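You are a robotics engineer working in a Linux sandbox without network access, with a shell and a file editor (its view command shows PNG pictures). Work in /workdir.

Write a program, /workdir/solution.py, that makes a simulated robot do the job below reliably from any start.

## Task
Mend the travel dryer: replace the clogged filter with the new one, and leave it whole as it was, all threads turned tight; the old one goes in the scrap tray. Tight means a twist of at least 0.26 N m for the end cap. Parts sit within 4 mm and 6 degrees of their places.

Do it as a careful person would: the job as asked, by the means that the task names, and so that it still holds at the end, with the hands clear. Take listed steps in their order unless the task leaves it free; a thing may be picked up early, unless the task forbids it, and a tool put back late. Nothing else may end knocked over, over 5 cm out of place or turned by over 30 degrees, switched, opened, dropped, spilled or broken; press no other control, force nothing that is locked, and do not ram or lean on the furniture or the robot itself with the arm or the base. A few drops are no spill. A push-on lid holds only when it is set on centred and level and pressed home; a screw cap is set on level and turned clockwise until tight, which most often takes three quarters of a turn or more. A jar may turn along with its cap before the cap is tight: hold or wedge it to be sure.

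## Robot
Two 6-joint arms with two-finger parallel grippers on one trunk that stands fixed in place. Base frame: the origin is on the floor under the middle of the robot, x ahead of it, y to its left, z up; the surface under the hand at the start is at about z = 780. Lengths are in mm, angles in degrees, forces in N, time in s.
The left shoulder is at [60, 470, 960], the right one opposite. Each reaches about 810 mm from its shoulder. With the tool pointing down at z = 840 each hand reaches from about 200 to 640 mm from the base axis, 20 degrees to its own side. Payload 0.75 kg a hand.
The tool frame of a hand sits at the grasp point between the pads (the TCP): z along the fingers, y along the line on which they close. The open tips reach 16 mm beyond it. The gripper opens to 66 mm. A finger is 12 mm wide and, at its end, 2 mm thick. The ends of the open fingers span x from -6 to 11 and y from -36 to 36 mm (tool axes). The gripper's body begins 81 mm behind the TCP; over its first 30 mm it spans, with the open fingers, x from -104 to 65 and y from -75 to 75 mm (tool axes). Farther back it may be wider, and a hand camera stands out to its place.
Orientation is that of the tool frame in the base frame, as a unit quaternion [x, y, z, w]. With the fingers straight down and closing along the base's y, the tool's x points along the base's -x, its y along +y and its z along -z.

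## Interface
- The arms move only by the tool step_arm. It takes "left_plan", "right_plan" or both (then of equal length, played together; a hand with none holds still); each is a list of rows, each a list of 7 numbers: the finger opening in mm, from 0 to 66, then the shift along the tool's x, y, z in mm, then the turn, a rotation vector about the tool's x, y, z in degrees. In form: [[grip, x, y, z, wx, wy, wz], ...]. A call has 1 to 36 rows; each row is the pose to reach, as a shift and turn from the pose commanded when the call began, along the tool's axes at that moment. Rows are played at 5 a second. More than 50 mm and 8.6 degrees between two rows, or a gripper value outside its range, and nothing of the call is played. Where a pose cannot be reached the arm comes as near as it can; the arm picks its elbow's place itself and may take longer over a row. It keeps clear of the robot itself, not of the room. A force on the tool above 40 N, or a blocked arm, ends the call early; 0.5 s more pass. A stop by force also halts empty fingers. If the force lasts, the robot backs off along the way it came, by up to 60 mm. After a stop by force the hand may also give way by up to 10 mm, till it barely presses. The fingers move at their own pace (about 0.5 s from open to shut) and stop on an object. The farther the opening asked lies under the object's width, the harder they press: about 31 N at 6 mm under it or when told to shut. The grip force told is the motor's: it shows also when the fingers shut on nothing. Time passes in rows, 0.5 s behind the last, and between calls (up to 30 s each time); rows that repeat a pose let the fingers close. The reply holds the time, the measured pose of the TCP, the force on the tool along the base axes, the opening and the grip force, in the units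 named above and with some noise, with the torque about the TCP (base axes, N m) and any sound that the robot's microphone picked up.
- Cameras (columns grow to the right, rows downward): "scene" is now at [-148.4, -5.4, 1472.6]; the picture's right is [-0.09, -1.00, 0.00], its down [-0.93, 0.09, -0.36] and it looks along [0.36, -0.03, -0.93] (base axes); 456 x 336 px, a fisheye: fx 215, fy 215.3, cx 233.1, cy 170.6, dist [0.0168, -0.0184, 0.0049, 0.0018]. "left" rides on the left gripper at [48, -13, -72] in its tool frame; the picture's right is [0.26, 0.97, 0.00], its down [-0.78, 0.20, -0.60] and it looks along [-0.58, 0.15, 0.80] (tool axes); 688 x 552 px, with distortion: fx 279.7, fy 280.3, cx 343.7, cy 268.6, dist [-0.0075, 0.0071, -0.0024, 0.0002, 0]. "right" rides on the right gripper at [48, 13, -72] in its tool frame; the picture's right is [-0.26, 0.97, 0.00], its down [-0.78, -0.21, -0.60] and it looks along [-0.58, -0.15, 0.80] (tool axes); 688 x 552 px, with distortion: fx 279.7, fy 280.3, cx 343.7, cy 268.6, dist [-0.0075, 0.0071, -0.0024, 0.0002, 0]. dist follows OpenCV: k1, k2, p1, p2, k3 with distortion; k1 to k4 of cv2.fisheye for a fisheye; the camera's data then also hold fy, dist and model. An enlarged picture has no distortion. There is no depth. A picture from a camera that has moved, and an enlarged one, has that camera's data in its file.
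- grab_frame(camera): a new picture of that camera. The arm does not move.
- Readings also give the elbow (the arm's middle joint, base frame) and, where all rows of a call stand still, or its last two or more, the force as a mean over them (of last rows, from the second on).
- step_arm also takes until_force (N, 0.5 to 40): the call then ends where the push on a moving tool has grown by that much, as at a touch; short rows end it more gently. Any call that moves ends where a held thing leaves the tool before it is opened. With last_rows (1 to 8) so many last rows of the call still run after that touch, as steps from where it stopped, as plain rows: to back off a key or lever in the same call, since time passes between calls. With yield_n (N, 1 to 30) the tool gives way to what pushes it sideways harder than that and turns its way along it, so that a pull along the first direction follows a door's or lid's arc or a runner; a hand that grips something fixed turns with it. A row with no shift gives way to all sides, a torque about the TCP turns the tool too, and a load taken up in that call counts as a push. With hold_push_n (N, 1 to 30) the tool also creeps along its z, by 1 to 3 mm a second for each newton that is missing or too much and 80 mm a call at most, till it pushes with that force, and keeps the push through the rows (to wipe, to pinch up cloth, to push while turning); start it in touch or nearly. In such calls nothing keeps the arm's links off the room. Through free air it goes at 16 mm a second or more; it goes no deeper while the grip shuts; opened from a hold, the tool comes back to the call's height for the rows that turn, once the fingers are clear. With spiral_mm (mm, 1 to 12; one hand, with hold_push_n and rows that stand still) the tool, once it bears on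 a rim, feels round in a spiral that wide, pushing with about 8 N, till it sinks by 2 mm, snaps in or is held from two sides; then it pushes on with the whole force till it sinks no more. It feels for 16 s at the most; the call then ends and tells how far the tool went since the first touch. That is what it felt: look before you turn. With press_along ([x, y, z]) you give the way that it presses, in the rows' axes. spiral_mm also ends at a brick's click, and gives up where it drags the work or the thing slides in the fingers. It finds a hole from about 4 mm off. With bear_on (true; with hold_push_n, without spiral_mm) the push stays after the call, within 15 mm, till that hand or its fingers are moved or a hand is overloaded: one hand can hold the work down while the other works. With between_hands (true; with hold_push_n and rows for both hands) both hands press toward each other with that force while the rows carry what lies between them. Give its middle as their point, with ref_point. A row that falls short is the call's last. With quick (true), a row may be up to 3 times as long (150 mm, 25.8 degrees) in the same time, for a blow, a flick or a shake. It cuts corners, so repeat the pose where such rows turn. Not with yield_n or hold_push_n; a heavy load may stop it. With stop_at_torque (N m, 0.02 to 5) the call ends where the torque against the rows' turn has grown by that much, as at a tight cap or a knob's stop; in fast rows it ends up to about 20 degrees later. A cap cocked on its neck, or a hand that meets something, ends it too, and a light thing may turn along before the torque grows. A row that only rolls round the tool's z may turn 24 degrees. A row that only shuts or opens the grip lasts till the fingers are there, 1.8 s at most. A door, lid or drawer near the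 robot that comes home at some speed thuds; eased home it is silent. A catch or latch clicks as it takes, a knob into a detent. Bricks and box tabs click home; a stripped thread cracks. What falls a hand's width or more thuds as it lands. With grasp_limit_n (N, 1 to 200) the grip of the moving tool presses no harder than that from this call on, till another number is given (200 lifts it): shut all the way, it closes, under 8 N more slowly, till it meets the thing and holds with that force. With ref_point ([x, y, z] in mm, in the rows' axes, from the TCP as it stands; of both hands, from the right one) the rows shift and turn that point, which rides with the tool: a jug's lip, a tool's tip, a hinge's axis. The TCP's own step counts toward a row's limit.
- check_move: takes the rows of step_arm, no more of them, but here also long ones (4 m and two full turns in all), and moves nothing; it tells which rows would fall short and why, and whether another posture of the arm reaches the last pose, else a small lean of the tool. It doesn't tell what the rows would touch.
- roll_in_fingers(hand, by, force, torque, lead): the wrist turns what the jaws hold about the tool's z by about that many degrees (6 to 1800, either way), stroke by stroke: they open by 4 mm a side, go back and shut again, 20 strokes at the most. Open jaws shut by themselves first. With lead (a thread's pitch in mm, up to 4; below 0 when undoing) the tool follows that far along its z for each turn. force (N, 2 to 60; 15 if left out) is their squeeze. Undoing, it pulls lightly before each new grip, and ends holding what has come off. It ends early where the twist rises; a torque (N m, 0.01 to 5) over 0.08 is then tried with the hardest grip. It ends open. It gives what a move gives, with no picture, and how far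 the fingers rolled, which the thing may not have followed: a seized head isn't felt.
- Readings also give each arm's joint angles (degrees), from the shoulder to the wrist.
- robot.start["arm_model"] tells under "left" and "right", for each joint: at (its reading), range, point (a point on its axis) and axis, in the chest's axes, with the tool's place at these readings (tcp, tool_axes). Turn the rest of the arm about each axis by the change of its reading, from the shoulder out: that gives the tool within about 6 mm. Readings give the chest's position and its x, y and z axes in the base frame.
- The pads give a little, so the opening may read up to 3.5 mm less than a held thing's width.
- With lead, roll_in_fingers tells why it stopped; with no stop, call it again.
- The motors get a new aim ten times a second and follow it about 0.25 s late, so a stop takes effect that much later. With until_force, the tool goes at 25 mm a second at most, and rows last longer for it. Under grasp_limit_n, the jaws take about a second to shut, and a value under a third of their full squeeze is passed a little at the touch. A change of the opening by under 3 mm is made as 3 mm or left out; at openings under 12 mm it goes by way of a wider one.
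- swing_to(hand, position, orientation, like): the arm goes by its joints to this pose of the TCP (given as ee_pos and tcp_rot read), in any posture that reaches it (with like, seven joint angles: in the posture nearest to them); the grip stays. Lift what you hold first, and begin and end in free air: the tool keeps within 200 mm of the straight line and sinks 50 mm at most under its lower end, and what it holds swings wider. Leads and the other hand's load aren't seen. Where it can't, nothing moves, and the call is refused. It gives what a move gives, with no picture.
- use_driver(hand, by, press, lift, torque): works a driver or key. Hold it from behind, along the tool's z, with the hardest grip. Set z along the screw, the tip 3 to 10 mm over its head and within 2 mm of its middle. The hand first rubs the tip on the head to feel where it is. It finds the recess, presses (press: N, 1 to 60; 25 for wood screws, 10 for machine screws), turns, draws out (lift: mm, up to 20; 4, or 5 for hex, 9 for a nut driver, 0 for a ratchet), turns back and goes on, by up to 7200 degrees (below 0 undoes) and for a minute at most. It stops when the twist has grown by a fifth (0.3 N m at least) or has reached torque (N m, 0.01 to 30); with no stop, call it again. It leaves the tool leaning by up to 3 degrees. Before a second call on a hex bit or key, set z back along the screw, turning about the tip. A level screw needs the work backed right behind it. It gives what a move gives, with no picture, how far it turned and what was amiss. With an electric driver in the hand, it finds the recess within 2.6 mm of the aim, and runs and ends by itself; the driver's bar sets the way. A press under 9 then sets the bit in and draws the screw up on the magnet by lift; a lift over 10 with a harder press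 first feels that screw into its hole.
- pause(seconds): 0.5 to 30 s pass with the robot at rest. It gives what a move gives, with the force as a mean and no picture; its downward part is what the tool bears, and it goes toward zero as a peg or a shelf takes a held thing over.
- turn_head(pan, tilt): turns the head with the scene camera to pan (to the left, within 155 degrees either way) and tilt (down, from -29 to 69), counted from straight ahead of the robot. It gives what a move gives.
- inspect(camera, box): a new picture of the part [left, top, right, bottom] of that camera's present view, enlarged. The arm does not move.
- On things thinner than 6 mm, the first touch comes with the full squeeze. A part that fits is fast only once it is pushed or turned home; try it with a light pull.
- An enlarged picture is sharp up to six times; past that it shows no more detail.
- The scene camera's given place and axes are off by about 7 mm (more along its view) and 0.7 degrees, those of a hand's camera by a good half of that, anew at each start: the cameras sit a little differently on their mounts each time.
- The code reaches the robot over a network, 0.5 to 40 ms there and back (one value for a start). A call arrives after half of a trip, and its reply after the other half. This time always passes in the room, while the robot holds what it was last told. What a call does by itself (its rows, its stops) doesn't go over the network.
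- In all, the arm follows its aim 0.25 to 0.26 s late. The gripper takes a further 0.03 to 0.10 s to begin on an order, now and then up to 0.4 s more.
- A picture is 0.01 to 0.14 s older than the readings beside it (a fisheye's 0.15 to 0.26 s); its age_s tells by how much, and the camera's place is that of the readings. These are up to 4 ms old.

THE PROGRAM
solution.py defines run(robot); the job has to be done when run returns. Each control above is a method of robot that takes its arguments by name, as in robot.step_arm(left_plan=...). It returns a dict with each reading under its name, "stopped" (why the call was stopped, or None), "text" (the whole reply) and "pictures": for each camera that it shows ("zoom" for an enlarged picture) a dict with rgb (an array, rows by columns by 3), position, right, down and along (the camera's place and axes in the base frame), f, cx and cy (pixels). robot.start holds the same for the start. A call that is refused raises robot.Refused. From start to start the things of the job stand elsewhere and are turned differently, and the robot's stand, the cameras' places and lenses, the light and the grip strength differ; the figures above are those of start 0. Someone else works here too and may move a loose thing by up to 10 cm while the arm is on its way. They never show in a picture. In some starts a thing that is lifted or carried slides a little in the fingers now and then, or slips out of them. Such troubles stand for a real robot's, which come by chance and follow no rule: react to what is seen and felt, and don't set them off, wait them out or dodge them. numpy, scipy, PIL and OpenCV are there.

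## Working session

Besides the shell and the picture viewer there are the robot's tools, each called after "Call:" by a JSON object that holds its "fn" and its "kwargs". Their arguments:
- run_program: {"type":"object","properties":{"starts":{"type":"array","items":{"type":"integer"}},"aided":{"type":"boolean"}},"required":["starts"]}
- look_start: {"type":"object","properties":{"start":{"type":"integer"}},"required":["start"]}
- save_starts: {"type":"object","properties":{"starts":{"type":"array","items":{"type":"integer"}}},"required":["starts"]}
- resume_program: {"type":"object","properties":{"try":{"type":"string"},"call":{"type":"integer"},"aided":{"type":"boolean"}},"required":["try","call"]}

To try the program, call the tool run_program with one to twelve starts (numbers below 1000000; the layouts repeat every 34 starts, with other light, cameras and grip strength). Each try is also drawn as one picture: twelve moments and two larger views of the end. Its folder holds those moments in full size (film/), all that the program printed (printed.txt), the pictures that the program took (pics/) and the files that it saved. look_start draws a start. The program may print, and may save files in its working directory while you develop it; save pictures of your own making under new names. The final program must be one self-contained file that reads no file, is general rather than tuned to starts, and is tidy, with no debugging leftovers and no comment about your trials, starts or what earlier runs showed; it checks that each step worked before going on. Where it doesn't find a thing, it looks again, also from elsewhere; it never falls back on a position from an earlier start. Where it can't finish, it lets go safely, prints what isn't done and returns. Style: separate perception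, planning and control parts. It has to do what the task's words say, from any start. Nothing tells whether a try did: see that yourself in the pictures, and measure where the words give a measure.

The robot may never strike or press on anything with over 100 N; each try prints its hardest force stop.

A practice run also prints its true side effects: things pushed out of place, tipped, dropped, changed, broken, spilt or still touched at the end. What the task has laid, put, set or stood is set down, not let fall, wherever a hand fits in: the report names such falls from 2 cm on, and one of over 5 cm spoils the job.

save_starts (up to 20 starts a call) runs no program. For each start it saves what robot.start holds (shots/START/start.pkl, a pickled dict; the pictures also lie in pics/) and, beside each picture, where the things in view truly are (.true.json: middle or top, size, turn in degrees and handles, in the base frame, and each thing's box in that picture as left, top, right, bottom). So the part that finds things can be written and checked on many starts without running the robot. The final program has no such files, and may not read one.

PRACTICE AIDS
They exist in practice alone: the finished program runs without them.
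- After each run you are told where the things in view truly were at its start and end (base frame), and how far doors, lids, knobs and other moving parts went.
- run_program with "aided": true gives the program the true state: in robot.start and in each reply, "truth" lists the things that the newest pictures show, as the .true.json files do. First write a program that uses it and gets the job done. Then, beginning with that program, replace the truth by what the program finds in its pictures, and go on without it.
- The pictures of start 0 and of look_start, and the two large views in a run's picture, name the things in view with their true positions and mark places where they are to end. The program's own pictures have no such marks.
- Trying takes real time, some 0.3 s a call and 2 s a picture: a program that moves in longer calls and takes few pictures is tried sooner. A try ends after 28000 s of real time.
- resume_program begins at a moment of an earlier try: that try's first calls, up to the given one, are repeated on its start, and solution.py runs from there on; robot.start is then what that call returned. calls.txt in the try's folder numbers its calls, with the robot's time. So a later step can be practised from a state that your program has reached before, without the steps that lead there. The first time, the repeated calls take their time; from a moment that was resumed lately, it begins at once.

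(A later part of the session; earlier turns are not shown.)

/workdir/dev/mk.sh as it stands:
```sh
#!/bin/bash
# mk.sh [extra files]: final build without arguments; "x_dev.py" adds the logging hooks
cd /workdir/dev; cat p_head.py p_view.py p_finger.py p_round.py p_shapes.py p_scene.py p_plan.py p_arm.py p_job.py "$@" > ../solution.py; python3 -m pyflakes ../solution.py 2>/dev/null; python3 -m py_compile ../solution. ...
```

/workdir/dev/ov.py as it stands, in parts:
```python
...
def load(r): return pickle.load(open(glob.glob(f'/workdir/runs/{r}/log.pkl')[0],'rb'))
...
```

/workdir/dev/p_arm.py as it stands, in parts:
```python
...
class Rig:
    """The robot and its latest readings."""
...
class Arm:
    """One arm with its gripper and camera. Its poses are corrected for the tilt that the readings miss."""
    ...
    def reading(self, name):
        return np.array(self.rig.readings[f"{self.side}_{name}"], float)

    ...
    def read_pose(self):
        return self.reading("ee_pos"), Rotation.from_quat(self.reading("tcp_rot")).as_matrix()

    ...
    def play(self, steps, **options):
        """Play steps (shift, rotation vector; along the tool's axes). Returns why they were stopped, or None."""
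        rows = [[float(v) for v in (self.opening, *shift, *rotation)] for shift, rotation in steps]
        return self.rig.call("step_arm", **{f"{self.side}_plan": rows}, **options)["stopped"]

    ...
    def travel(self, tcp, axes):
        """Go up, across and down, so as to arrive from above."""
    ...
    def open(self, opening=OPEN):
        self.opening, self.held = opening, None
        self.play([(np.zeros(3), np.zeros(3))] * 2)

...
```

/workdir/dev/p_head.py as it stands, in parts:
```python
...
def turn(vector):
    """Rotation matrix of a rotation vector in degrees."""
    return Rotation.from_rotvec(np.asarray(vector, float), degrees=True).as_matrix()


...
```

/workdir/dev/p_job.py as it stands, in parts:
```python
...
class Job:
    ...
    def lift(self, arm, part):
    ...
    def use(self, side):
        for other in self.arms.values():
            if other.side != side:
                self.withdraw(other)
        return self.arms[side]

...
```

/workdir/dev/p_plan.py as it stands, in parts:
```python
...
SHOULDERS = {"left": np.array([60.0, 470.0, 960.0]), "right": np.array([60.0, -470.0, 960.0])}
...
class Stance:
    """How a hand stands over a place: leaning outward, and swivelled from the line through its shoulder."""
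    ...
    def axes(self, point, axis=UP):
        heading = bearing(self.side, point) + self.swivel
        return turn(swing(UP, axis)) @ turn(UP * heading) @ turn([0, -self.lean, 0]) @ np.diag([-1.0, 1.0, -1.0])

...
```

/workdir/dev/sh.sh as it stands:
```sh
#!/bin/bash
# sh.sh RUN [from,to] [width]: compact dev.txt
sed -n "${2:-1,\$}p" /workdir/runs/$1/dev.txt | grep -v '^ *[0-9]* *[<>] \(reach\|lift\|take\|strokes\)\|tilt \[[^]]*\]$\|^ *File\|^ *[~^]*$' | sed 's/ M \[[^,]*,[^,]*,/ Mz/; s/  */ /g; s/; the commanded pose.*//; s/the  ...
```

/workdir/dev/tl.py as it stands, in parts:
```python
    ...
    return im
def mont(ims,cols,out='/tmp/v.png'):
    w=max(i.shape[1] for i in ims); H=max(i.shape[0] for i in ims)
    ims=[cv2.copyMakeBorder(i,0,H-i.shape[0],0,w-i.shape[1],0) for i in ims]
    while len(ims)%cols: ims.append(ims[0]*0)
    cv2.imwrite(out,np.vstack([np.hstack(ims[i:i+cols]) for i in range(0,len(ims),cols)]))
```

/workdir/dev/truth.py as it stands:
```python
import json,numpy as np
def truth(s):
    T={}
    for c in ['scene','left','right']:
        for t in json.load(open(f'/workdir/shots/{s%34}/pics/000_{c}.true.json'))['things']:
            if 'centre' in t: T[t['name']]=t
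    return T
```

```bash
cd /workdir
dev/sh.sh 019_start3 1,500 150 | grep -v 'see_dryer' | awk '/> unscrew/,/< unscrew/; /> screw_on/,/< screw_on/' | grep -v ' w 6[56]\.[0-9] 0\.[0-9] sw' | cut -c1-135
```

```text
 15 > unscrew
 15 > parking right 15 end cap
 15 < parking [ 326.6 -147.4 780. ] 
 27 #8 see_part q0.67 [446.1 -48.6 946.7] d [-0.1 -0.1 0.1] tilt [-0.3 0.1] tool [ 7.3 1. 39.9] [ 0.2 15.4]
 37 #9 see_cap q0.67 [445.9 -47.8 945.7] d [-0.2 0.7 -1. ] tilt [ 0. -0.5] tool [ 3.1 2.1 15.2] [-0.6 14.5]
 44 shut 40.0 r t52 [444. -48.5 959.4] F [4.4, 5.3, -0.7] Mz -0.02] w 55.4 32.7 sw-60 cap[445,-45,952]/-77/0 cov[4
 45 spin 120.1 0.7 r t56 [447.2 -54.4 967.7] F [-7.7, -5.9, -6.4] Mz -0.08] w 55.1 33.3 sw60 
 48 #10 see_cap q0.72 [445.9 -48.7 946.5] d [-0. -0.9 0.8] tilt [ 0.2 -0.3] tool [ 6.3 1.3 25.2] [-0.5 14.9]
 54 shut 40.0 r t68 [442.9 -48.2 959. ] F [-1.2, -2.1, -0.6] Mz 0.06] w 54.5 32.7 sw-60 cap[445,-45,953]/41/0 cov[44
 55 spin 120.2 0.7 r t72 [445.3 -53. 967.5] F [-7.4, -6.5, -6.1] Mz -0.06] w 54.5 32.6 sw60 
 58 #11 see_cap q0.76 [445.8 -49. 947. ] d [-0.1 -0.4 0.5] tilt [ 0.1 -0.4] tool [ 5.6 1.4 26.8] [-0.2 14.7]
 62 shut 40.0 r t81 [442.8 -48.1 958.9] F [-3.3, -6.2, -0.3] Mz 0.06] w 54.5 32.8 sw-61 cap[445,-45,953]/158/0 cov[4
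 63 spin 120.7 0.7 r t85 [445.3 -52.9 963.2] F [-5.9, -4.9, 0.2] Mz -0.08] w 54.5 32.5 sw60 
 66 #12 see_cap q0.74 [445.7 -48.8 947.6] d [-0.1 0.2 0.6] tilt [ 0.1 -0.5] tool [ 1.8 0.6 17.7] [-1.2 14.9]
 67 shut 40.0 r t92 [442.4 -47.8 965.1] F [-5.0, -6.6, -0.3] Mz 0.04] w 55.4 33.5 sw-61 cap[445,-45,954]/-83/0 cov[4
 68 spin 120.8 0.7 r t96 [445. -52.1 968.5] F [-4.8, -4.8, -0.7] Mz -0.12] w 55.4 32.7 sw60 
 71 #13 see_cap q0.68 [446. -48.5 948.4] d [0.3 0.3 0.8] tilt [ 0.1 -0.5] tool [ 1.2 2.1 18. ] [-1.2 14.7]
 72 shut 40.0 r t103 [441.2 -48.4 965.7] F [-1.8, -3.7, -0.1] Mz 0.02] w 55.1 33.4 sw-60 cap[444,-45,954]/36/0 cov[44
 73 spin 120.3 0.7 r t107 [445. -51.4 968.8] F [-4.7, -5.4, 0.1] Mz -0.08] w 55.1 32.6 sw60 
 76 #14 see_cap q0.71 [445.8 -48.4 948.9] d [-0.2 0.2 0.5] tilt [ 0.1 -0.4] tool [ 1.7 2.2 17.9] [-1.7 14.5]
 77 shut 40.0 r t115 [441.8 -48.2 966.4] F [-0.4, -0.1, 2.3] Mz -0.08] w 55.4 33.3 sw-60 cap[444,-45,955]/154/0 cov[4
 78 spin 120.4 0.7 r t119 [444.4 -51.8 969.7] F [-4.3, -4.2, -0.3] Mz -0.11] w 55.4 33.2 sw60 
 81 #15 see_cap q0.66 [445.7 -48.8 949.7] d [-0.2 -0.4 0.8] tilt [ 0. -0.5] tool [ 1.5 2.1 17.3] [-2.4 14.4]
 82 shut 40.0 r t126 [441.4 -48.4 966.9] F [-0.4, -0.3, 2.6] Mz 0.02] w 55.4 33.2 sw-60 cap[444,-45,956]/-87/1 cov[4
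 83 spin 120.0 0.7 r t129 [445.6 -51.5 969.6] F [-5.0, -4.8, -1.2] Mz -0.1] w 55.4 32.8 sw60 
 86 #16 see_cap q0.66 [445.5 -48.6 950.3] d [-0.1 0.1 0.6] tilt [ 0.1 -0.4] tool [ 1.6 1.1 17.9] [-2.7 14.6]
 87 shut 40.0 r t136 [442.5 -47.7 967.9] F [1.7, 2.0, 5.2] Mz -0.04] w 55.4 32.6 sw-60 cap[445,-45,956]/31/0 cov[44
 88 spin 120.1 0.7 r t140 [445.4 -52.3 971.1] F [-4.9, -4.0, -0.3] Mz -0.1] w 55.4 33.0 sw60 
 91 #17 see_cap q0.64 [445.4 -48.8 950.9] d [-0.1 -0.1 0.6] tilt [ 0.1 -0.5] tool [ 1.6 2.3 16.4] [-2.3 14.5]
 96 shut 40.0 r t151 [442.6 -48.6 967.6] F [5.6, 8.2, 0.1] Mz 0.0] w 55.4 32.7 sw-60 cap[446,-45,957]/150/0 cov[4
 97 spin 120.3 0.7 r t154 [446.5 -55.1 976.4] F [-3.0, -3.0, -4.6] Mz -0.07] w 55.4 33.0 sw60 
100 #18 see_cap q0.73 [446.2 -49.4 951.4] d [ 0.8 -0.7 0.5] tilt [-0. -0.4] tool [ 6.5 2.7 30.2] [-0.2 14.8]
105 shut 40.0 r t165 [442.7 -48.8 967.1] F [4.0, 6.0, -0.4] Mz -0.03] w 55.4 33.4 sw-60 cap[445,-45,958]/-92/0 cov[4
106 spin 120.3 0.7 r t169 [445.7 -53.2 979.4] F [-5.5, -5.2, -3.0] Mz -0.06] w 55.4 33.0 sw60 
106 > comes_off right
108 creep True err [-0.2 -0.6 0.5] 0.3 r t171 [445.4 -53.8 985.9] F [-6.3, -6.4, -3.2] Mz -0.02] w 55.4 32.9 sw60
108 > held_height right end cap 8
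109 #19 see_held q0.75 [444.9 -51.3 970.6] d [-0.1 -0.9 0.4] tilt [ 0.2 -1.1] tool [ 1.4 0.3 15.4] [-1.1 14.7]
109 < held_height 47.227710941027055 
109 < comes_off True 
113 creep True err [ 0.6 -0.1 -0.8] 0.2 r t175 [446.1 -53.9 998.6] F [-5.8, -5.4, -2.7] Mz -0.06] w 55.4 32.3 sw60
116 #20 see_held q0.78 [ 446.7 -50.2 1017.8] d [0.1 0. 0.2] tilt [ 2.3 -3. ] tool [ 1.3 0.2 15.2] [-1.2 14.7]
116 > parking right 15 end cap
116 < parking [ 310.6 -147.4 780. ] 
116 > set_down right end cap 15 [ 310.6 -147.4 780. ]
117 spin 60.4 r t179 [ 446.3 -53.4 1038.1] F [-2.8, -0.1, -3.8] Mz -0.06] w 55.4 32.9 sw2 
120 #21 see_held q0.80 [ 311.7 -147.2 830.3] d [-0. -0.3 -0.3] tilt [ 0.6 -1. ] tool [ 1.6 0. 15.4] [-1. 14.8]
122 ! stopped in row 7 (right hand): touch
122 touch_down 50.0 4.0 r t187 [ 309.1 -150.4 800. ] F [0.9, 1.0, 1.5] Mz -0.02] w 55.4 33.7 sw-0 
126 #22 see_part q0.78 [ 312.1 -148.9 782.1] d [ 1.4 -0.2 -2.6] tilt [-0.4 -0.3] tool [ 4.9 0.7 59.7] [-0.3 13.2]
126 < set_down cap[311,-145,788]/-26/0 cov[447,-46,932]/-76/0 new[397,121,799]/-114/0 dry[460,-104,872]/-77/0
126 < unscrew 
301 > screw_on
305 #47 see_part q0.77 [ 311.8 -149.5 782.2] d [-0.3 -0.6 0.1] tilt [-0.5 -0.4] tool [ 0.7 -2.5 87.4] [ 0.9 11.1]
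311 #48 see_part q0.65 [ 311.4 -148.3 782.2] d [-0.4 1.3 -0. ] tilt [-0.7 -0.6] tool [ 5.1 1.5 40.5] [ 0.3 10.3]
318 shut 25.0 r t400 [ 312. -146.8 801.5] F [-0.2, 1.0, 4.3] Mz -0.07] w 55.8 22.6 sw-15 cap[311,-145,788]/-26/0 cov[
321 #49 see_held q0.76 [ 309.8 -148.8 817. ] d [-0. -0. -0.] tilt [-0.6 -0.5] tool [ 5. -0. 18.7] [ 0.2 10.4]
321 > put_on right end cap 10
325 #50 see_held q0.70 [ 448.6 -47.7 1003.9] d [ 0.1 0.1 -0. ] tilt [ 2.4 -2.3] tool [ 4.9 -0. 18.8] [ 0.2 10.3]
329 creep True err [-0.9 1.5 -4.6] 0.2 r t412 [449.3 -46.5 981.4] F [5.6, 4.3, 2.1] Mz 0.06] w 55.8 23.2 sw-0
330 #51 see_held q0.74 [447.5 -48. 962. ] d [-0.1 -0.1 -0.1] tilt [-1.2 2.1] tool [ 5. -0. 18.9] [ 0.3 10.4]
331 creep True err [ 0.2 0.3 -3.8] 1.8 r t414 [448.2 -48.1 973.7] F [8.5, 7.7, 1.0] Mz -0.02] w 55.8 22.5 sw-0
332 ! stopped in row 5 (right hand): touch
332 touch_down 25.0 4.0 r t415 [447.8 -47.9 972.3] F [-2.3, -1.5, 0.0] Mz -0.07] w 55.8 22.0 sw0 
332 > held_height right end cap 5
333 #52 see_held q0.78 [446.4 -49.1 953. ] d [-0.1 0.1 0.1] tilt [-0.4 0.2] tool [ 5. 0.1 18.8] [0.6 9.8]
333 < held_height 29.104770444090896 
333 < put_on 29.104770444090896 cap[446,-45,958]/-17/0 cov[448,-45,932]/-76/0 old[351,-286,795]/-92/0 new[447,-46,931]/-120/0 dry[459,-
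334 spin -60.1 -0.3 9.0 r t418 [447.9 -49. 971.5] F [-5.6, -7.2, -4.3] Mz 0.11] w 55.8 22.1 sw-60 
337 #53 see_cap q0.80 [446.4 -49.7 953.9] d [ 0.3 -1.3 1.7] tilt [-1. -0.4] tool [ 4. 1.6 20.1] [ 1. 10.6]
345 shut 25.0 r t432 [446.3 -50.8 972.1] F [-6.9, -6.1, -0.8] Mz -0.04] w 55.8 22.8 sw60 cap[445,-45,957]/-77/0 cov[4
346 spin -120.2 -0.7 9.0 r t436 [445.4 -48.7 969.5] F [-6.5, -7.0, -0.3] Mz 0.07] w 55.8 22.8 sw-60 
349 #54 see_cap q0.78 [447.1 -49.5 953. ] d [ 0.6 -0.7 1.8] tilt [-0.9 -0.3] tool [ 2.9 -0.6 17.2] [-0.1 10.7]
350 shut 25.0 r t443 [446.8 -49.2 970.6] F [-0.4, -0.5, 2.5] Mz 0.04] w 55.8 22.4 sw60 cap[446,-45,957]/164/0 cov[4
351 spin -120.0 -0.7 9.0 r t447 [445.8 -48.3 968.5] F [-5.8, -6.5, -0.2] Mz 0.07] w 55.8 22.5 sw-60 
354 #55 see_cap q0.79 [446.3 -49.4 952.3] d [ 0.9 -1.3 1.3] tilt [-0.9 -0.3] tool [ 1.8 0.2 17.2] [-0.5 10.6]
355 shut 25.0 r t454 [447. -50.3 969.2] F [0.0, 1.1, 3.5] Mz 0.0] w 55.8 22.3 sw60 cap[445,-45,956]/44/0 cov[44
356 spin -120.2 -0.7 9.0 r t459 [445.3 -45.7 967.4] F [-6.3, -7.2, -0.1] Mz 0.03] w 55.8 22.8 sw-60 
359 #56 see_cap q0.76 [446.6 -49.4 951.6] d [ 0.3 -3.1 1.1] tilt [-0.9 -0.3] tool [ 2.7 0.1 16.6] [-0.3 10.7]
368 shut 25.0 r t473 [447. -51.2 967.5] F [5.6, 3.9, 5.1] Mz -0.01] w 55.8 23.4 sw60 cap[445,-45,955]/-75/0 cov[4
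369 spin -120.3 -0.7 9.0 r t478 [443.7 -50.3 966.6] F [-4.4, -6.1, -0.2] Mz 0.08] w 55.8 23.0 sw-60 
372 #57 see_cap q0.77 [446.5 -49.6 951.2] d [1.2 0.6 0.5] tilt [-0.8 -0.3] tool [ 3.6 -1.4 17.6] [-0.7 11.8]
380 shut 25.0 r t491 [446.6 -51. 967.5] F [4.2, 4.3, 6.9] Mz 0.05] w 55.8 22.4 sw60 cap[445,-45,955]/165/0 cov[4
381 spin -120.1 -0.7 9.0 r t495 [441.5 -46.6 965.6] F [2.9, 4.4, 3.3] Mz 0.06] w 55.8 23.0 sw-60 
384 #58 see_cap q0.77 [446.8 -49.6 950.3] d [ 3.8 -2.4 1. ] tilt [-0.9 -0.3] tool [ 2.1 -2.1 18.7] [-0.5 9.9]
393 shut 25.0 r t510 [446.7 -50.8 965.6] F [-4.2, -2.8, -0.4] Mz 0.01] w 55.8 22.3 sw60 cap[445,-46,954]/46/0 cov[44
394 spin -120.0 -0.7 9.0 r t514 [444.7 -48.7 964.1] F [-6.3, -7.0, -0.4] Mz 0.04] w 55.8 22.9 sw-60 
397 #59 see_cap q0.80 [446.6 -49.4 949.8] d [ 0.8 -0.6 0.9] tilt [-0.9 -0.3] tool [ 1.9 0. 18.3] [-0.1 10. ]
398 shut 25.0 r t520 [446.2 -50.6 968.1] F [0.4, 0.3, 3.8] Mz 0.05] w 56.1 22.7 sw60 cap[445,-45,953]/-73/0 cov[4
399 spin -120.1 -0.7 9.0 r t524 [443.7 -49.3 966.4] F [-4.0, -5.2, -0.6] Mz 0.07] w 56.1 22.4 sw-60 
402 #60 see_cap q0.77 [447. -49.7 949.2] d [ 2.1 -0.3 1.1] tilt [-0.9 -0.3] tool [ 1.2 -0.2 19.3] [ 0.2 10.2]
403 shut 25.0 r t532 [447.4 -51.3 968.3] F [5.3, 3.4, 6.7] Mz 0.01] w 56.1 23.1 sw60 cap[445,-45,953]/168/0 cov[4
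404 spin -120.2 -0.7 9.0 r t536 [443.1 -50. 966.1] F [-5.7, -7.4, 0.0] Mz 0.06] w 56.1 23.3 sw-60 
407 #61 see_cap q0.77 [447. -49.3 948.3] d [ 2.4 -0. 1.3] tilt [-0.9 -0.3] tool [ 2.4 -0.4 17.7] [ 0. 10.3]
408 shut 25.0 r t543 [446.8 -49.9 966.1] F [-2.7, -2.6, 1.4] Mz 0.0] w 56.1 22.7 sw60 cap[445,-45,952]/49/0 cov[44
409 ! stopped in row 10 (right hand): the torque grew by the amount asked
409 spin -119.7 -0.7 9.0 r t547 [449. -50.2 964. ] F [-1.7, -2.4, -0.1] Mz -0.26] w 56.4 23.5 sw-8 
412 #62 see_cap q0.70 [445.7 -49.4 947.3] d [-2.9 -0.5 1.1] tilt [-0.6 -0.1] tool [ 3.6 1.5 19.3] [ 3.4 11. ]
419 shut 40.0 r t557 [444.2 -51.4 966.2] F [-1.3, -0.8, 0.9] Mz -0.09] w 55.1 33.0 sw10 cap[444,-46,952]/-17/1 cov[4
419 > tighten right
420 spin -1.5 r t558 [444.4 -51.7 966.4] F [5.0, 4.1, -0.2] Mz 0.2] w 55.1 33.0 sw10 
421 spin -1.5 r t559 [445.1 -51.3 965.8] F [6.0, 4.5, 2.2] Mz 0.05] w 55.4 32.9 sw8 
422 spin -1.5 r t560 [445.1 -51.4 965.8] F [5.7, 4.8, 0.6] Mz 0.21] w 55.4 33.4 sw7 
423 spin -1.5 r t561 [445.1 -51.4 965.8] F [5.0, 5.1, -1.1] Mz 0.25] w 55.4 33.1 sw6 
424 spin -1.5 r t562 [445. -51.4 965.7] F [7.8, 6.6, 0.7] Mz 0.34] w 55.4 33.2 sw5 
425 spin -1.5 r t562 [444.9 -51.4 965.7] F [8.6, 6.6, 1.1] Mz 0.45] w 55.4 32.8 sw4 
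426 spin -1.5 r t564 [444.8 -51.4 965.7] F [5.7, 4.3, 0.1] Mz 0.47] w 55.4 33.0 sw3 
426 < tighten True 
428 #63 see_cap q0.70 [446.4 -49.2 947.1] d [ 0.8 0.1 -0.2] tilt [-0.4 -0.1] tool [ 1. -1.4 19.1] [ 3. 14.2]
429 < screw_on cap[446,-45,952]/-21/0 cov[446,-46,932]/-76/0 old[351,-286,795]/-92/0 new[446,-46,931]/-120/0 dry[459,-104,872]/-77/0
```

```bash
cd /workdir
for s in 0 1 3; do echo start $s; grep -h 'creep' runs/019_start$s/dev.txt | sed 's/.*creep //; s/ F .*//; s/  */ /g' | awk '{printf "%s | ", $0} NR%2==0{print ""}' | sed 's/True err//g' | cut -c1-200 | head -22; echo; done; grep -h 'put_on\|tighten' runs/019_start[01]/dev.txt | grep '<' | cut -c1-170; python3 - <<'E'
exec(open('/workdir/dev/truth.py').read())
import numpy as np
print(sorted([(int(min(np.hypot(c[0]-60,c[1]-470),np.hypot(c[0]-60,c[1]+470))),s) for s in range(34) for c in [truth(s)['end cap']['centre']]]))
E
```

```text
start 0
 [-0.3 0.2 -5.5] 0.7 r t33 [341.4 -5.3 980.5] |  [-0.2 0.2 -0.7] 0.2 r t36 [339.7 -4.5 963.9] | 
 [ 0.8 0.3 -2.2] 0.2 r t52 [340.6 -3.8 964.2] |  [-0. -0.2 1.4] 0.3 r t81 [339.7 -4.9 979.6] | 
 [ 0.7 -0.3 0.6] 0.3 r t85 [340.4 -5.4 993.7] |  [-0.2 -0.2 -0.6] 0.2 l t117 [339.9 -9.8 966.5] | 
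 [-0.2 0.3 -0.5] 0.1 l t123 [340.7 -10.1 943.2] |  [0.5 0.2 0.1] 0.0 l t134 [341.1 -9.5 981.2] | 
 [-0.5 0.4 -0.8] 0.2 r t164 [338.7 -6. 968.3] |  [-0.1 -1. -2.7] 0.1 r t170 [338.3 -6.7 944. ] | 
 [-0.8 0.3 -0.1] 0.1 r t182 [337.5 -6.8 979.2] |  [-1.9 0.3 0.4] 0.6 l t210 [343.2 137.7 833.5] | 
 [0.9 0.6 0.2] 0.2 l t215 [345.9 138.4 811.6] |  [-0.2 0.4 -1.4] 0.2 l t230 [338.9 -8.2 987.7] | 
 [0.3 0. 0.3] 0.3 l t233 [339.3 -8.4 976.2] |  [ 0.3 -0. -1.7] 0.2 l t241 [339.3 -8.4 944.7] | 
 [-1.1 0.7 -1. ] 0.4 l t257 [320.2 274.5 824.9] | 

start 1
 [-0.9 0.1 0.2] 0.1 l t25 [374.6 16.5 984.2] |  [-1. 0.9 -8.8] 1.1 l t28 [373.7 17.4 953.2] | 
 [ 0.3 0. -9.6] 1.2 l t37 [376.8 14.8 952. ] |  [-0.2 -1.1 -2.2] 0.7 l t52 [376. 13.9 960.5] | 
 [ 0.4 0.4 -4.9] 1.0 l t64 [375.5 15.2 959.3] |  [ 0.3 -0.9 -8.9] 1.3 l t76 [375.8 13.8 957.6] | 
 [-0.5 0.3 10.1] 1.0 l t83 [376.1 14.2 979.4] |  [-0.3 0.7 -0.4] 0.2 l t87 [376.1 14.9 992.5] | 
 [-0.7 -0. -3.9] 0.9 l t113 [370.9 19.3 964.6] |  [ 1. 0.4 -0.1] 0.4 l t120 [374.4 17.6 944.3] | 
 [-0.3 -1.3 3.1] 0.6 l t131 [374.3 15.2 984.7] |  [ 1.5 -0.9 -1.4] 0.3 r t161 [374. 25.4 964.9] | 
 [-1.4 0.3 -2.7] 0.4 r t167 [371.2 28. 941.8] |  [-0.5 0.5 0.9] 0.2 r t179 [370.3 27.5 979.6] | 
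 [-0.1 1.4 -1.3] 0.4 l t207 [351.3 178.2 833.5] |  [-1. 1.7 -2.6] 0.5 l t213 [350.1 178. 810. ] | 
 [-1. 0.2 -3.6] 0.5 l t226 [369.4 20.3 983.8] |  [ 0.1 0.6 -0.4] 0.1 l t230 [370.3 20.6 974.4] | 
 [-0.3 -0.2 -0.6] 0.2 l t237 [369.7 20. 944.7] |  [ 0.5 -0. -1.1] 0.2 l t252 [431. 284.7 826.6] | 
 [-1.3 -0.4 0.7] 0.3 l t257 [428.8 284.1 806.1] |  [ 0.5 -0.1 0.1] 0.4 l t271 [371.5 20. 991.5] | 
 [ 0.2 0.7 -0.3] 0.2 l t276 [371.3 20.1 977.8] |  [-0. -0.6 0.6] 0.3 l t282 [370.8 19. 949.2] | 
 [-1.3 0.5 -1.6] 0.1 l t299 [318.8 312.3 819.8] |  [ 0.9 -0.8 -0.3] 0.1 l t304 [321.4 311.1 799. ] | 
 [ 0.8 0.4 -0.4] 0.7 l t317 [376.3 15.1 986.2] |  [ 0.3 -0.6 -3.2] 0.5 l t319 [375.4 14.3 971.5] | 
 [-1.3 -0. -0.7] 0.2 l t333 [374.1 14.5 967.1] |  [-0.7 -0.5 -2.5] 0.1 l t355 [375.2 14.7 963.2] | 
 [-0.3 0.8 -5.1] 0.7 l t377 [375.4 15.7 958.8] |  [-0.3 -0.6 -1.1] 0.2 l t402 [374.6 14.5 961. ] | 
 [-1.4 -0.4 -0.2] 0.3 l t416 [372.9 16. 961.5] | 

start 3
 [ 0.4 -0.8 -0. ] 0.1 r t34 [444.6 -51.7 987.1] |  [ 1.1 -0.2 0. ] 0.2 r t42 [445.7 -50.4 965.4] | 
 [ 0.6 -1.1 -4.9] 0.4 r t51 [444.2 -48.4 959.5] |  [-0.1 0.3 -6.1] 0.6 r t66 [443.4 -47.9 959.1] | 
 [-0.4 0.9 -7.1] 0.5 r t80 [443. -47.7 958.5] |  [-0.2 0.2 -1.4] 0.9 r t149 [442.8 -48.1 968.2] | 
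 [-0.1 0.8 -3. ] 1.1 r t164 [443.6 -48.1 967.1] |  [-0.2 -0.6 0.5] 0.3 r t171 [445.4 -53.8 985.9] | 
 [ 0.6 -0.1 -0.8] 0.2 r t175 [446.1 -53.9 998.6] |  [ 0.1 -0.2 -2.8] 0.1 r t201 [444.8 -51.9 966.2] | 
 [-1.1 -1.2 -0.3] 0.9 r t206 [445. -53.4 945.4] |  [ 0.2 -0.2 3.2] 0.3 r t217 [445.9 -52.7 986.3] | 
 [ 0.2 -0.3 0.6] 0.2 r t241 [444.8 -52.2 968.7] |  [ 0.8 -0.7 -0.7] 0.4 r t246 [446.6 -52.2 944.8] | 
 [ 0.9 -0.6 -0.2] 0.3 r t258 [446.2 -52.4 980.9] |  [-0.5 0.9 -1.1] 0.3 l t287 [398.2 132.9 832.4] | 
 [-0.8 -0.1 0.5] 0.3 l t292 [398.9 133.6 812.4] |  [ 0. 1.1 -2.6] 0.2 l t310 [444.4 -31.4 986.9] | 
 [-0.5 0.4 -1.7] 0.2 l t318 [445.7 -31.8 975.3] |  [0.9 0.1 0.4] 0.2 l t325 [446.5 -32.1 947.9] | 
 [-0.3 -2.7 -2.7] 0.9 r t347 [307.3 22.3 826.7] |  [ 0.3 -0.8 -0.1] 0.2 r t353 [308.5 24.2 807.5] | 
 [-0.8 -0.1 -0.1] 0.8 r t365 [442. -53.3 991.9] |  [-0.5 0.2 -0.4] 0.4 r t370 [443.3 -52.7 977.6] | 
 [-0.1 -0.6 -0.7] 0.4 r t378 [443.7 -53.6 947.8] |  [ 0. -0.4 -0.1] 0.3 r t393 [ 310.3 -150.5 823. ] | 
 [2.7 1.9 0.5] 0.7 r t399 [ 312.7 -147.1 801.6] |  [-0.9 1.5 -4.6] 0.2 r t412 [449.3 -46.5 981.4] | 
 [ 0.2 0.3 -3.8] 1.8 r t414 [448.2 -48.1 973.7] |  [-0.9 0.1 -0.5] 0.4 r t430 [445.9 -50.9 972.2] | 
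 [-0.1 -0.3 -1.1] 0.4 r t472 [446.8 -51.2 969.4] |  [-0.6 0.2 -2.3] 0.0 r t490 [446.3 -50.7 967.8] | 
 [-0.3 0.1 -3.7] 0.4 r t508 [446.9 -50.8 965.5] |  [ 0.4 0.2 -0. ] 0.3 r t556 [445.2 -51.1 966. ] | 

192   < put_on -0.02645770766526632 cap[261,-187,788]/-44/0 cov[323,271,792]/-48/0 old[319,-299,795]/-96/0 new[342,-14,931]/-109/0 dry[362,-71,872]/-70/0
205   < put_on -0.11362625223664415 cap[321,316,788]/-15/0 cov[435,290,792]/-18/0 old[366,-218,795]/-69/0 new[376,24,931]/-64/0 dry[414,-24,872]/-52/0
249   < put_on -0.6972775502467555 cap[321,316,788]/-15/0 cov[377,23,932]/-48/0 old[366,-218,795]/-69/0 new[377,24,931]/-64/0 dry[414,-25,872]/-52/0
285   < put_on 31.028008858092623 cap[376,24,958]/-45/0 cov[376,25,932]/-48/0 old[366,-218,795]/-69/0 new[376,24,931]/-64/0 dry[414,-23,872]/-51/0
343   < tighten True 
[(415, 27), (416, 29), (418, 32), (423, 28), (431, 5), (445, 15), (451, 12), (469, 33), (472, 2), (482, 22), (484, 17), (486, 6), (493, 7), (500, 8), (501, 18), (523, 9), (523, 30), (524, 11), (528, 23), (530, 16), (532, 21), (533, 13), (534, 14), (535, 0), (540, 20), (541, 26), (543, 25), (547, 1), (550, 31), (555, 19), (556, 4), (557, 24), (564, 10), (574, 3)]
```

```bash
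cd /workdir; dev/sh.sh 019_start0 1,500 170 | tail -32 | head -22
```

```text
190 creep True err [ 0.3 -0. -1.7] 0.2 l t241 [339.3 -8.4 944.7] F [-0.2, 1.6, 0.1] Mz -0.02] w 43.5 13.0 sw0
191 ! stopped in row 3 (left hand): touch
191 touch_down 25.0 4.0 l t242 [339.5 -9.3 942.8] F [-0.8, 0.0, 2.1] Mz 0.0] w 43.5 13.2 sw0 
191 > held_height left new filter 5
192 #32 see_held q0.71 [342.1 -13.1 920.1] d [0.2 0.2 0. ] tilt [0. 0.1] tool [ 3.4 0.3 22.9] [ 0.1 20.1]
192 #32 see_dryer q0.69 [341.7 -12.2 920.2] d [ 0.4 0.1 -0.6] tilt [0.1 0. ] tool [ 4.4 0.4 22.5] [ 0. 20.1]
192 < held_height -0.02645770766526632 
192 < put_on -0.02645770766526632 cap[261,-187,788]/-44/0 cov[323,271,792]/-48/0 old[319,-299,795]/-96/0 new[342,-14,931]/-109/0 dry[362,-71,872]/-70/0
196 #33 see_dryer q0.55 [341.5 -12.4 921. ] d [-0.2 -0.2 0.8] tilt [-0. -0.] tool [19.8 0.9 73.6] [-0.1 19.4]
196 #33 see_part q0.69 [342.1 -13.3 919.9] d [ 0.5 -0.9 -1. ] tilt [-0. -0.1] tool [19.1 0.9 75. ] [-0.2 19.3]
196 < fit cap[261,-187,788]/-44/0 cov[323,271,792]/-48/0 old[319,-299,795]/-96/0 new[342,-14,931]/-109/0 dry[362,-71,872]/-70/0
196 > fit mesh cover
200 #34 see_part q0.87 [323.7 272. 779.4] d [0. 0. 0.2] tilt [0.1 0.1] tool [30.4 -0.7 83.1] [-0.6 20.8]
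205 creep True err [-1.1 0.7 -1. ] 0.4 l t257 [320.2 274.5 824.9] F [-0.5, 0.1, 1.7] Mz -0.01] w 65.5 0.0 sw-0
206 #35 see_part q0.20 [328.9 277. 786.3] d [5.2 5. 6.9] tilt [-0.9 3.4] tool [ 7.8 7.2 38.2] [ 2.9 21.7]
206 RAISED reach_round NotThere('the mesh cover')
206 RAISED take NotThere('the mesh cover')
206 RAISED fit NotThere('the mesh cover')
206 RAISED do NotThere('the mesh cover')
206 Traceback (most recent call last):
 try: _run(robot)
 Job(robot).do()
```

```bash
cd /workdir
cd dev; cat > y5.py <<'E'
def chain(model, q):
    R = np.eye(3); p = np.zeros(3); ax = []; pts = []
    for at, a, pt, v in zip(model['at'], model['axis'], model['point'], q):
        a = np.array(a, float); pt = np.array(pt, float)
        A = R @ a; P = R @ pt + p; ax.append(A); pts.append(P)
        T = turn(A * (v - at)); R = T @ R; p = T @ (p - P) + P
    tcp = R @ np.array(model['tcp']) + p
    J = np.array([np.r_[np.cross(A, tcp - P) * np.pi / 180, A] for A, P in zip(ax, pts)])[[0, 1, 3, 4, 5, 6]].T
    return tcp, R @ np.array(model['tool_axes']).T, J
def _run(robot):
    rig = Rig(robot); rec = []
    for side, spots in (('left', ([330, 30, 1010], [300, 250, 880])), ('right', ([330, -30, 1010],))):
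        a = Arm(rig, side); model = robot.start['arm_model'][side]
        key = [k for k in rig.readings if k.startswith(side + '_joint')][0]
        if side == 'left': o = Arm(rig, 'right'); o.travel(np.array([290, -400, 1060.]), Stance('right', -10).axes([290, -400, 1060.]))
        for spot in spots:
            spot = np.array(spot, float); a.travel(spot, Stance(side, 5).axes(spot))
            for k, dq in enumerate([.3] * 10 + [-.3] * 14 + [.6] * 6 + [-2, 2, -3, 3]):
                J = chain(model, rig.readings[key])[2]; tw = J @ (dq * np.array([.5, -1, 1, .6, .6, 1])); R = a.read_pose[1]
                a.play([(R.T @ tw[:3], R.T @ tw[3:])] * (1 if k % 2 else 3))
                rec.append(dict(side=side, spot=spot, dq=dq, q=rig.readings[key], F=a.reading('wrist_force'), M=a.reading('moment'), pose=a.read_pose, J=chain(model, rig.readings[key])[2], fk=chain(model, rig.readings[key])[:2]))
        a.travel(SHOULDERS[side] * [0, .85, 0] + [290, 0, 1060.], Stance(side, -10).axes(SHOULDERS[side] * [0, .85, 0] + [290, 0, 1060.]))
    pickle.dump(rec, open('rec.pkl', 'wb'))
E
./mk.sh x_dev.py y5.py
```

```text
(no output)
```

Call:
{"fn": "run_program", "kwargs": {"starts": [1,2,4], "aided": true}}

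```text
start 1: the program ran to its end; ended at 120 s after 117 calls; force stops 0; side effects: none; picture: runs/021_start1/film.png
truly, at the start (base frame, mm): dryer stand middle [402.0, -8.0, 838.0], turned -52.0 degrees; cordless travel dryer middle [414.0, -24.0, 872.0], turned -52.0 degrees; new filter middle [357.0, 182.0, 799.0], turned -52.0 degrees; mesh cover middle [377.0, 23.0, 932.0], turned -52.0 degrees; end cap middle [377.0, 23.0, 952.0], turned -52.0 degrees; scrap tray top [365.0, -202.0, 784.0], turned -79.0 degrees; filter board middle [357.0, 182.0, 784.0], turned -52.0 degrees; scrap tray middle [365.0, -202.0, 793.0], turned -79.0 degrees
truly, at the end (base frame, mm): dryer stand middle [402.0, -8.0, 838.0], turned -52.0 degrees; cordless travel dryer middle [414.0, -24.0, 872.0], turned -52.0 degrees; new filter middle [357.0, 182.0, 799.0], turned -52.0 degrees; mesh cover middle [377.0, 23.0, 932.0], turned -52.0 degrees; end cap middle [377.0, 23.0, 952.0], turned -52.0 degrees; scrap tray top [365.0, -202.0, 784.0], turned -79.0 degrees; scrap tray middle [365.0, -202.0, 793.0], turned -79.0 degrees; filter board middle [357.0, 182.0, 784.0], turned -52.0 degrees; tail comb middle [295.0, -620.0, 759.0], turned -82.0 degrees; hairbrush middle [613.0, 436.0, 796.0], turned 9.0 degrees; sideboard top drawer middle [442.0, 402.0, 640.0], slid to 0.0 (shut 0.0, open 400.0)
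truly, parts that move: sideboard top drawer slides from 0 (shut) to 400 (open) mm: 0 at the start, 0 to 0 on the way, 0 at the end

start 2: the program ran to its end; ended at 124 s after 117 calls; force stops 0; side effects: none; picture: runs/021_start2/film.png
truly, at the start (base frame, mm): dryer stand middle [321.0, 34.0, 838.0], turned -83.0 degrees; cordless travel dryer middle [323.0, 14.0, 872.0], turned -83.0 degrees; new filter middle [316.0, 223.0, 799.0], turned -76.0 degrees; mesh cover middle [316.0, 73.0, 932.0], turned -83.0 degrees; end cap middle [316.0, 73.0, 952.0], turned -83.0 degrees; scrap tray top [319.0, -218.0, 784.0], turned -89.0 degrees; scrap tray middle [319.0, -218.0, 793.0], turned -89.0 degrees; filter board middle [316.0, 223.0, 784.0], turned -76.0 degrees
truly, at the end (base frame, mm): dryer stand middle [321.0, 34.0, 838.0], turned -83.0 degrees; cordless travel dryer middle [323.0, 14.0, 872.0], turned -83.0 degrees; new filter middle [316.0, 223.0, 799.0], turned -76.0 degrees; mesh cover middle [316.0, 73.0, 932.0], turned -83.0 degrees; end cap middle [316.0, 73.0, 952.0], turned -83.0 degrees; scrap tray top [319.0, -218.0, 784.0], turned -89.0 degrees; filter board middle [316.0, 223.0, 784.0], turned -76.0 degrees; scrap tray middle [319.0, -218.0, 793.0], turned -89.0 degrees; tail comb middle [245.0, -570.0, 759.0], turned -82.0 degrees; hairbrush middle [563.0, 486.0, 796.0], turned 9.0 degrees; hairbrush middle [574.0, 340.0, 796.0], turned 1.0 degrees; hair clump middle [635.0, 498.0, 816.0]; hair clump middle [646.0, 342.0, 814.0]

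start 4: the program ran to its end; ended at 123 s after 117 calls; force stops 0; side effects: none; picture: runs/021_start4/film.png
truly, at the start (base frame, mm): dryer stand middle [379.0, -30.0, 838.0], turned -82.0 degrees; cordless travel dryer middle [382.0, -50.0, 872.0], turned -82.0 degrees; new filter middle [369.0, 134.0, 799.0], turned -86.0 degrees; mesh cover middle [374.0, 10.0, 932.0], turned -82.0 degrees; end cap middle [374.0, 10.0, 952.0], turned -82.0 degrees; scrap tray top [387.0, -311.0, 784.0], turned -93.0 degrees; filter board middle [369.0, 134.0, 784.0], turned -86.0 degrees; scrap tray middle [387.0, -311.0, 793.0], turned -93.0 degrees; dryer leaflet middle [674.0, -112.0, 913.0], turned -93.0 degrees
truly, at the end (base frame, mm): dryer stand middle [379.0, -30.0, 838.0], turned -82.0 degrees; cordless travel dryer middle [382.0, -50.0, 872.0], turned -82.0 degrees; new filter middle [369.0, 134.0, 799.0], turned -86.0 degrees; mesh cover middle [374.0, 10.0, 932.0], turned -82.0 degrees; end cap middle [374.0, 10.0, 952.0], turned -82.0 degrees; scrap tray top [387.0, -311.0, 784.0], turned -93.0 degrees; scrap tray middle [387.0, -311.0, 793.0], turned -93.0 degrees; filter board middle [369.0, 134.0, 784.0], turned -86.0 degrees; tail comb middle [295.0, -670.0, 759.0], turned -82.0 degrees; hairbrush middle [613.0, 386.0, 796.0], turned 9.0 degrees
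truly, parts that move: sideboard top drawer slides from 0 (shut) to 400 (open) mm: 0 at the start, 0 to 0 on the way, 0 at the end
```

```bash
cd /workdir; cat > dev/t9.py <<'E'
import pickle,numpy as np,matplotlib; matplotlib.use('Agg'); import matplotlib.pyplot as plt
fig,ax=plt.subplots(4,6,figsize=(18,10)); W=np.array([.5,-1,1,.6,.6,1])
for col,s in zip('rgb',(1,2,4)):
    R=pickle.load(open(f'runs/021_start{s}/rec.pkl','rb'))
    print('fk err',np.abs(np.array([r['fk'][0]+[0,0,960]-r['pose'][0] for r in R])).max(0))
    for g in range(3):
        r=R[34*g:34*g+34]; q=np.array([np.array(x['q'])[[0,1,3,4,5,6]] for x in r]); c=np.cumsum([x['dq']*W for x in r],0)
        tau=np.array([x['J'][:3].T@x['F']*180/np.pi/1000+x['J'][3:].T@x['M'] for x in r]); lead=c-q; lead-=(lead.max(0)+lead.min(0))/2
        for j in range(6):
            ax[0,j].plot(lead[:,j],tau[:,j],col+'.+x'[g]); ax[1+g,j].plot(c[:,j],q[:,j]-q[0,j],col+'.-')
        print(s,g,'K',[round(np.polyfit(lead[:,j],tau[:,j],1)[0],2) for j in range(6)],'band',(np.ptp(lead,axis=0)/2).round(2),'tau',tau.min(0).round(2),tau.max(0).round(2))
plt.tight_layout();plt.savefig('/tmp/v.png',dpi=75)
E
python3 dev/t9.py 2>&1 | sed 's/np.float64//g'
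```

```text
Traceback (most recent call last):
  File "/workdir/dev/t9.py", line 1, in <module>
    import pickle,numpy as np,matplotlib; matplotlib.use('Agg'); import matplotlib.pyplot as plt
    ^^^^^^^^^^^^^^^^^^^^^^^^^^^^^^^^^^^^
ModuleNotFoundError: No module named 'matplotlib'
```

```bash
cd /workdir; cat > dev/t9.py <<'E'
import pickle,numpy as np,cv2
im=np.full((4*220,6*240,3),255,np.uint8); W=np.array([.5,-1,1,.6,.6,1])
def plot(r,c,x,y,col,xr,yr,line):
    p=np.c_[c*240+10+(x-xr[0])/(xr[1]-xr[0])*220, r*220+210-(y-yr[0])/(yr[1]-yr[0])*200].astype(int)
    cv2.rectangle(im,(c*240+10,r*220+10),(c*240+230,r*220+210),(180,)*3)
    for a in p: cv2.circle(im,tuple(map(int,a)),2,col,-1)
    if line: cv2.polylines(im,[p.astype(np.int32)],False,col,1)
for col,s in zip(((0,0,255),(0,160,0),(255,0,0)),(1,2,4)):
    R=pickle.load(open(f'runs/021_start{s}/rec.pkl','rb'))
    print('fk err',np.abs(np.array([r['fk'][0]+[0,0,960]-r['pose'][0] for r in R])).max(0).round(1))
    for g in range(3):
        r=R[34*g:34*g+34]; q=np.array([np.array(x['q'])[[0,1,3,4,5,6]] for x in r]); c=np.cumsum([x['dq']*W for x in r],0)
        tau=np.array([x['J'][:3].T@x['F']*180/np.pi/1000+x['J'][3:].T@x['M'] for x in r]); lead=c-q; lead-=(lead.max(0)+lead.min(0))/2
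        for j in range(6):
            plot(0,j,lead[:,j],tau[:,j],col,(-1.5,1.5),np.array([-1,1])*(3 if j<3 else .5),0); plot(1+g,j,c[:,j],q[:,j]-q[0,j],col,(-4,4),(-4,4),1)
        print(s,g,'K',np.array([np.polyfit(lead[:,j],tau[:,j],1)[0] for j in range(6)]).round(2),'band',(np.ptp(lead,axis=0)/2).round(2),'tau',tau.min(0).round(2),tau.max(0).round(2))
cv2.imwrite('/tmp/v.png',im)
E
python3 dev/t9.py
```

```text
fk err [0.7 0.6 0.6]
1 0 K [-0.63  0.44 -2.27 -0.17 -3.03 -0.01] band [0.28 1.05 1.   0.35 0.56 0.55] tau [-0.68 -0.94 -2.24 -0.29 -1.67 -0.05] [0.49 1.18 1.89 0.18 1.61 0.05]
1 1 K [-0.04  0.08 -2.24 -0.12 -1.82 -0.11] band [0.32 0.75 0.7  0.42 0.55 0.45] tau [-0.23 -0.25 -1.49 -0.15 -0.95 -0.07] [0.34 0.51 1.35 0.2  0.77 0.07]
1 2 K [-0.55  0.46 -2.15 -0.18 -3.19 -0.04] band [0.25 1.   0.8  0.34 0.5  0.45] tau [-0.68 -0.66 -1.94 -0.3  -1.66 -0.04] [0.45 1.41 1.96 0.24 1.54 0.05]
fk err [0.7 0.7 0.8]
2 0 K [ 0.01  0.24 -2.2  -0.19 -2.22 -0.04] band [0.25 1.1  0.9  0.4  0.59 0.45] tau [-0.56 -0.85 -2.14 -0.16 -1.79 -0.07] [0.6  1.04 1.78 0.25 1.32 0.07]
2 1 K [-0.12  0.01 -2.28 -0.2  -1.4  -0.05] band [0.33 0.75 0.65 0.45 0.56 0.5 ] tau [-0.52 -0.27 -1.43 -0.25 -0.97 -0.07] [0.31 0.49 1.54 0.18 0.83 0.06]
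2 2 K [ 0.21  0.31 -2.07 -0.12 -1.56 -0.02] band [0.28 1.2  1.   0.37 0.48 0.4 ] tau [-0.56 -0.67 -1.98 -0.26 -1.63 -0.04] [0.4  1.46 1.87 0.18 1.33 0.05]
fk err [0.6 0.6 0.8]
4 0 K [ 0.    0.34 -2.97 -0.18 -3.79 -0.04] band [0.25 1.   0.75 0.33 0.6  0.35] tau [-0.35 -0.9  -2.14 -0.17 -1.85 -0.04] [0.47 1.2  1.88 0.24 1.47 0.07]
4 1 K [-0.3   0.08 -2.27 -0.19 -3.01 -0.06] band [0.32 0.65 0.6  0.41 0.38 0.5 ] tau [-0.27 -0.52 -1.65 -0.17 -1.08 -0.06] [0.34 0.52 1.5  0.18 0.91 0.05]
4 2 K [-0.06  0.32 -2.8  -0.23 -2.98 -0.01] band [0.32 1.   0.6  0.32 0.68 0.45] tau [-0.52 -0.6  -1.92 -0.25 -1.78 -0.03] [0.51 1.3  1.83 0.17 1.3  0.04]
```

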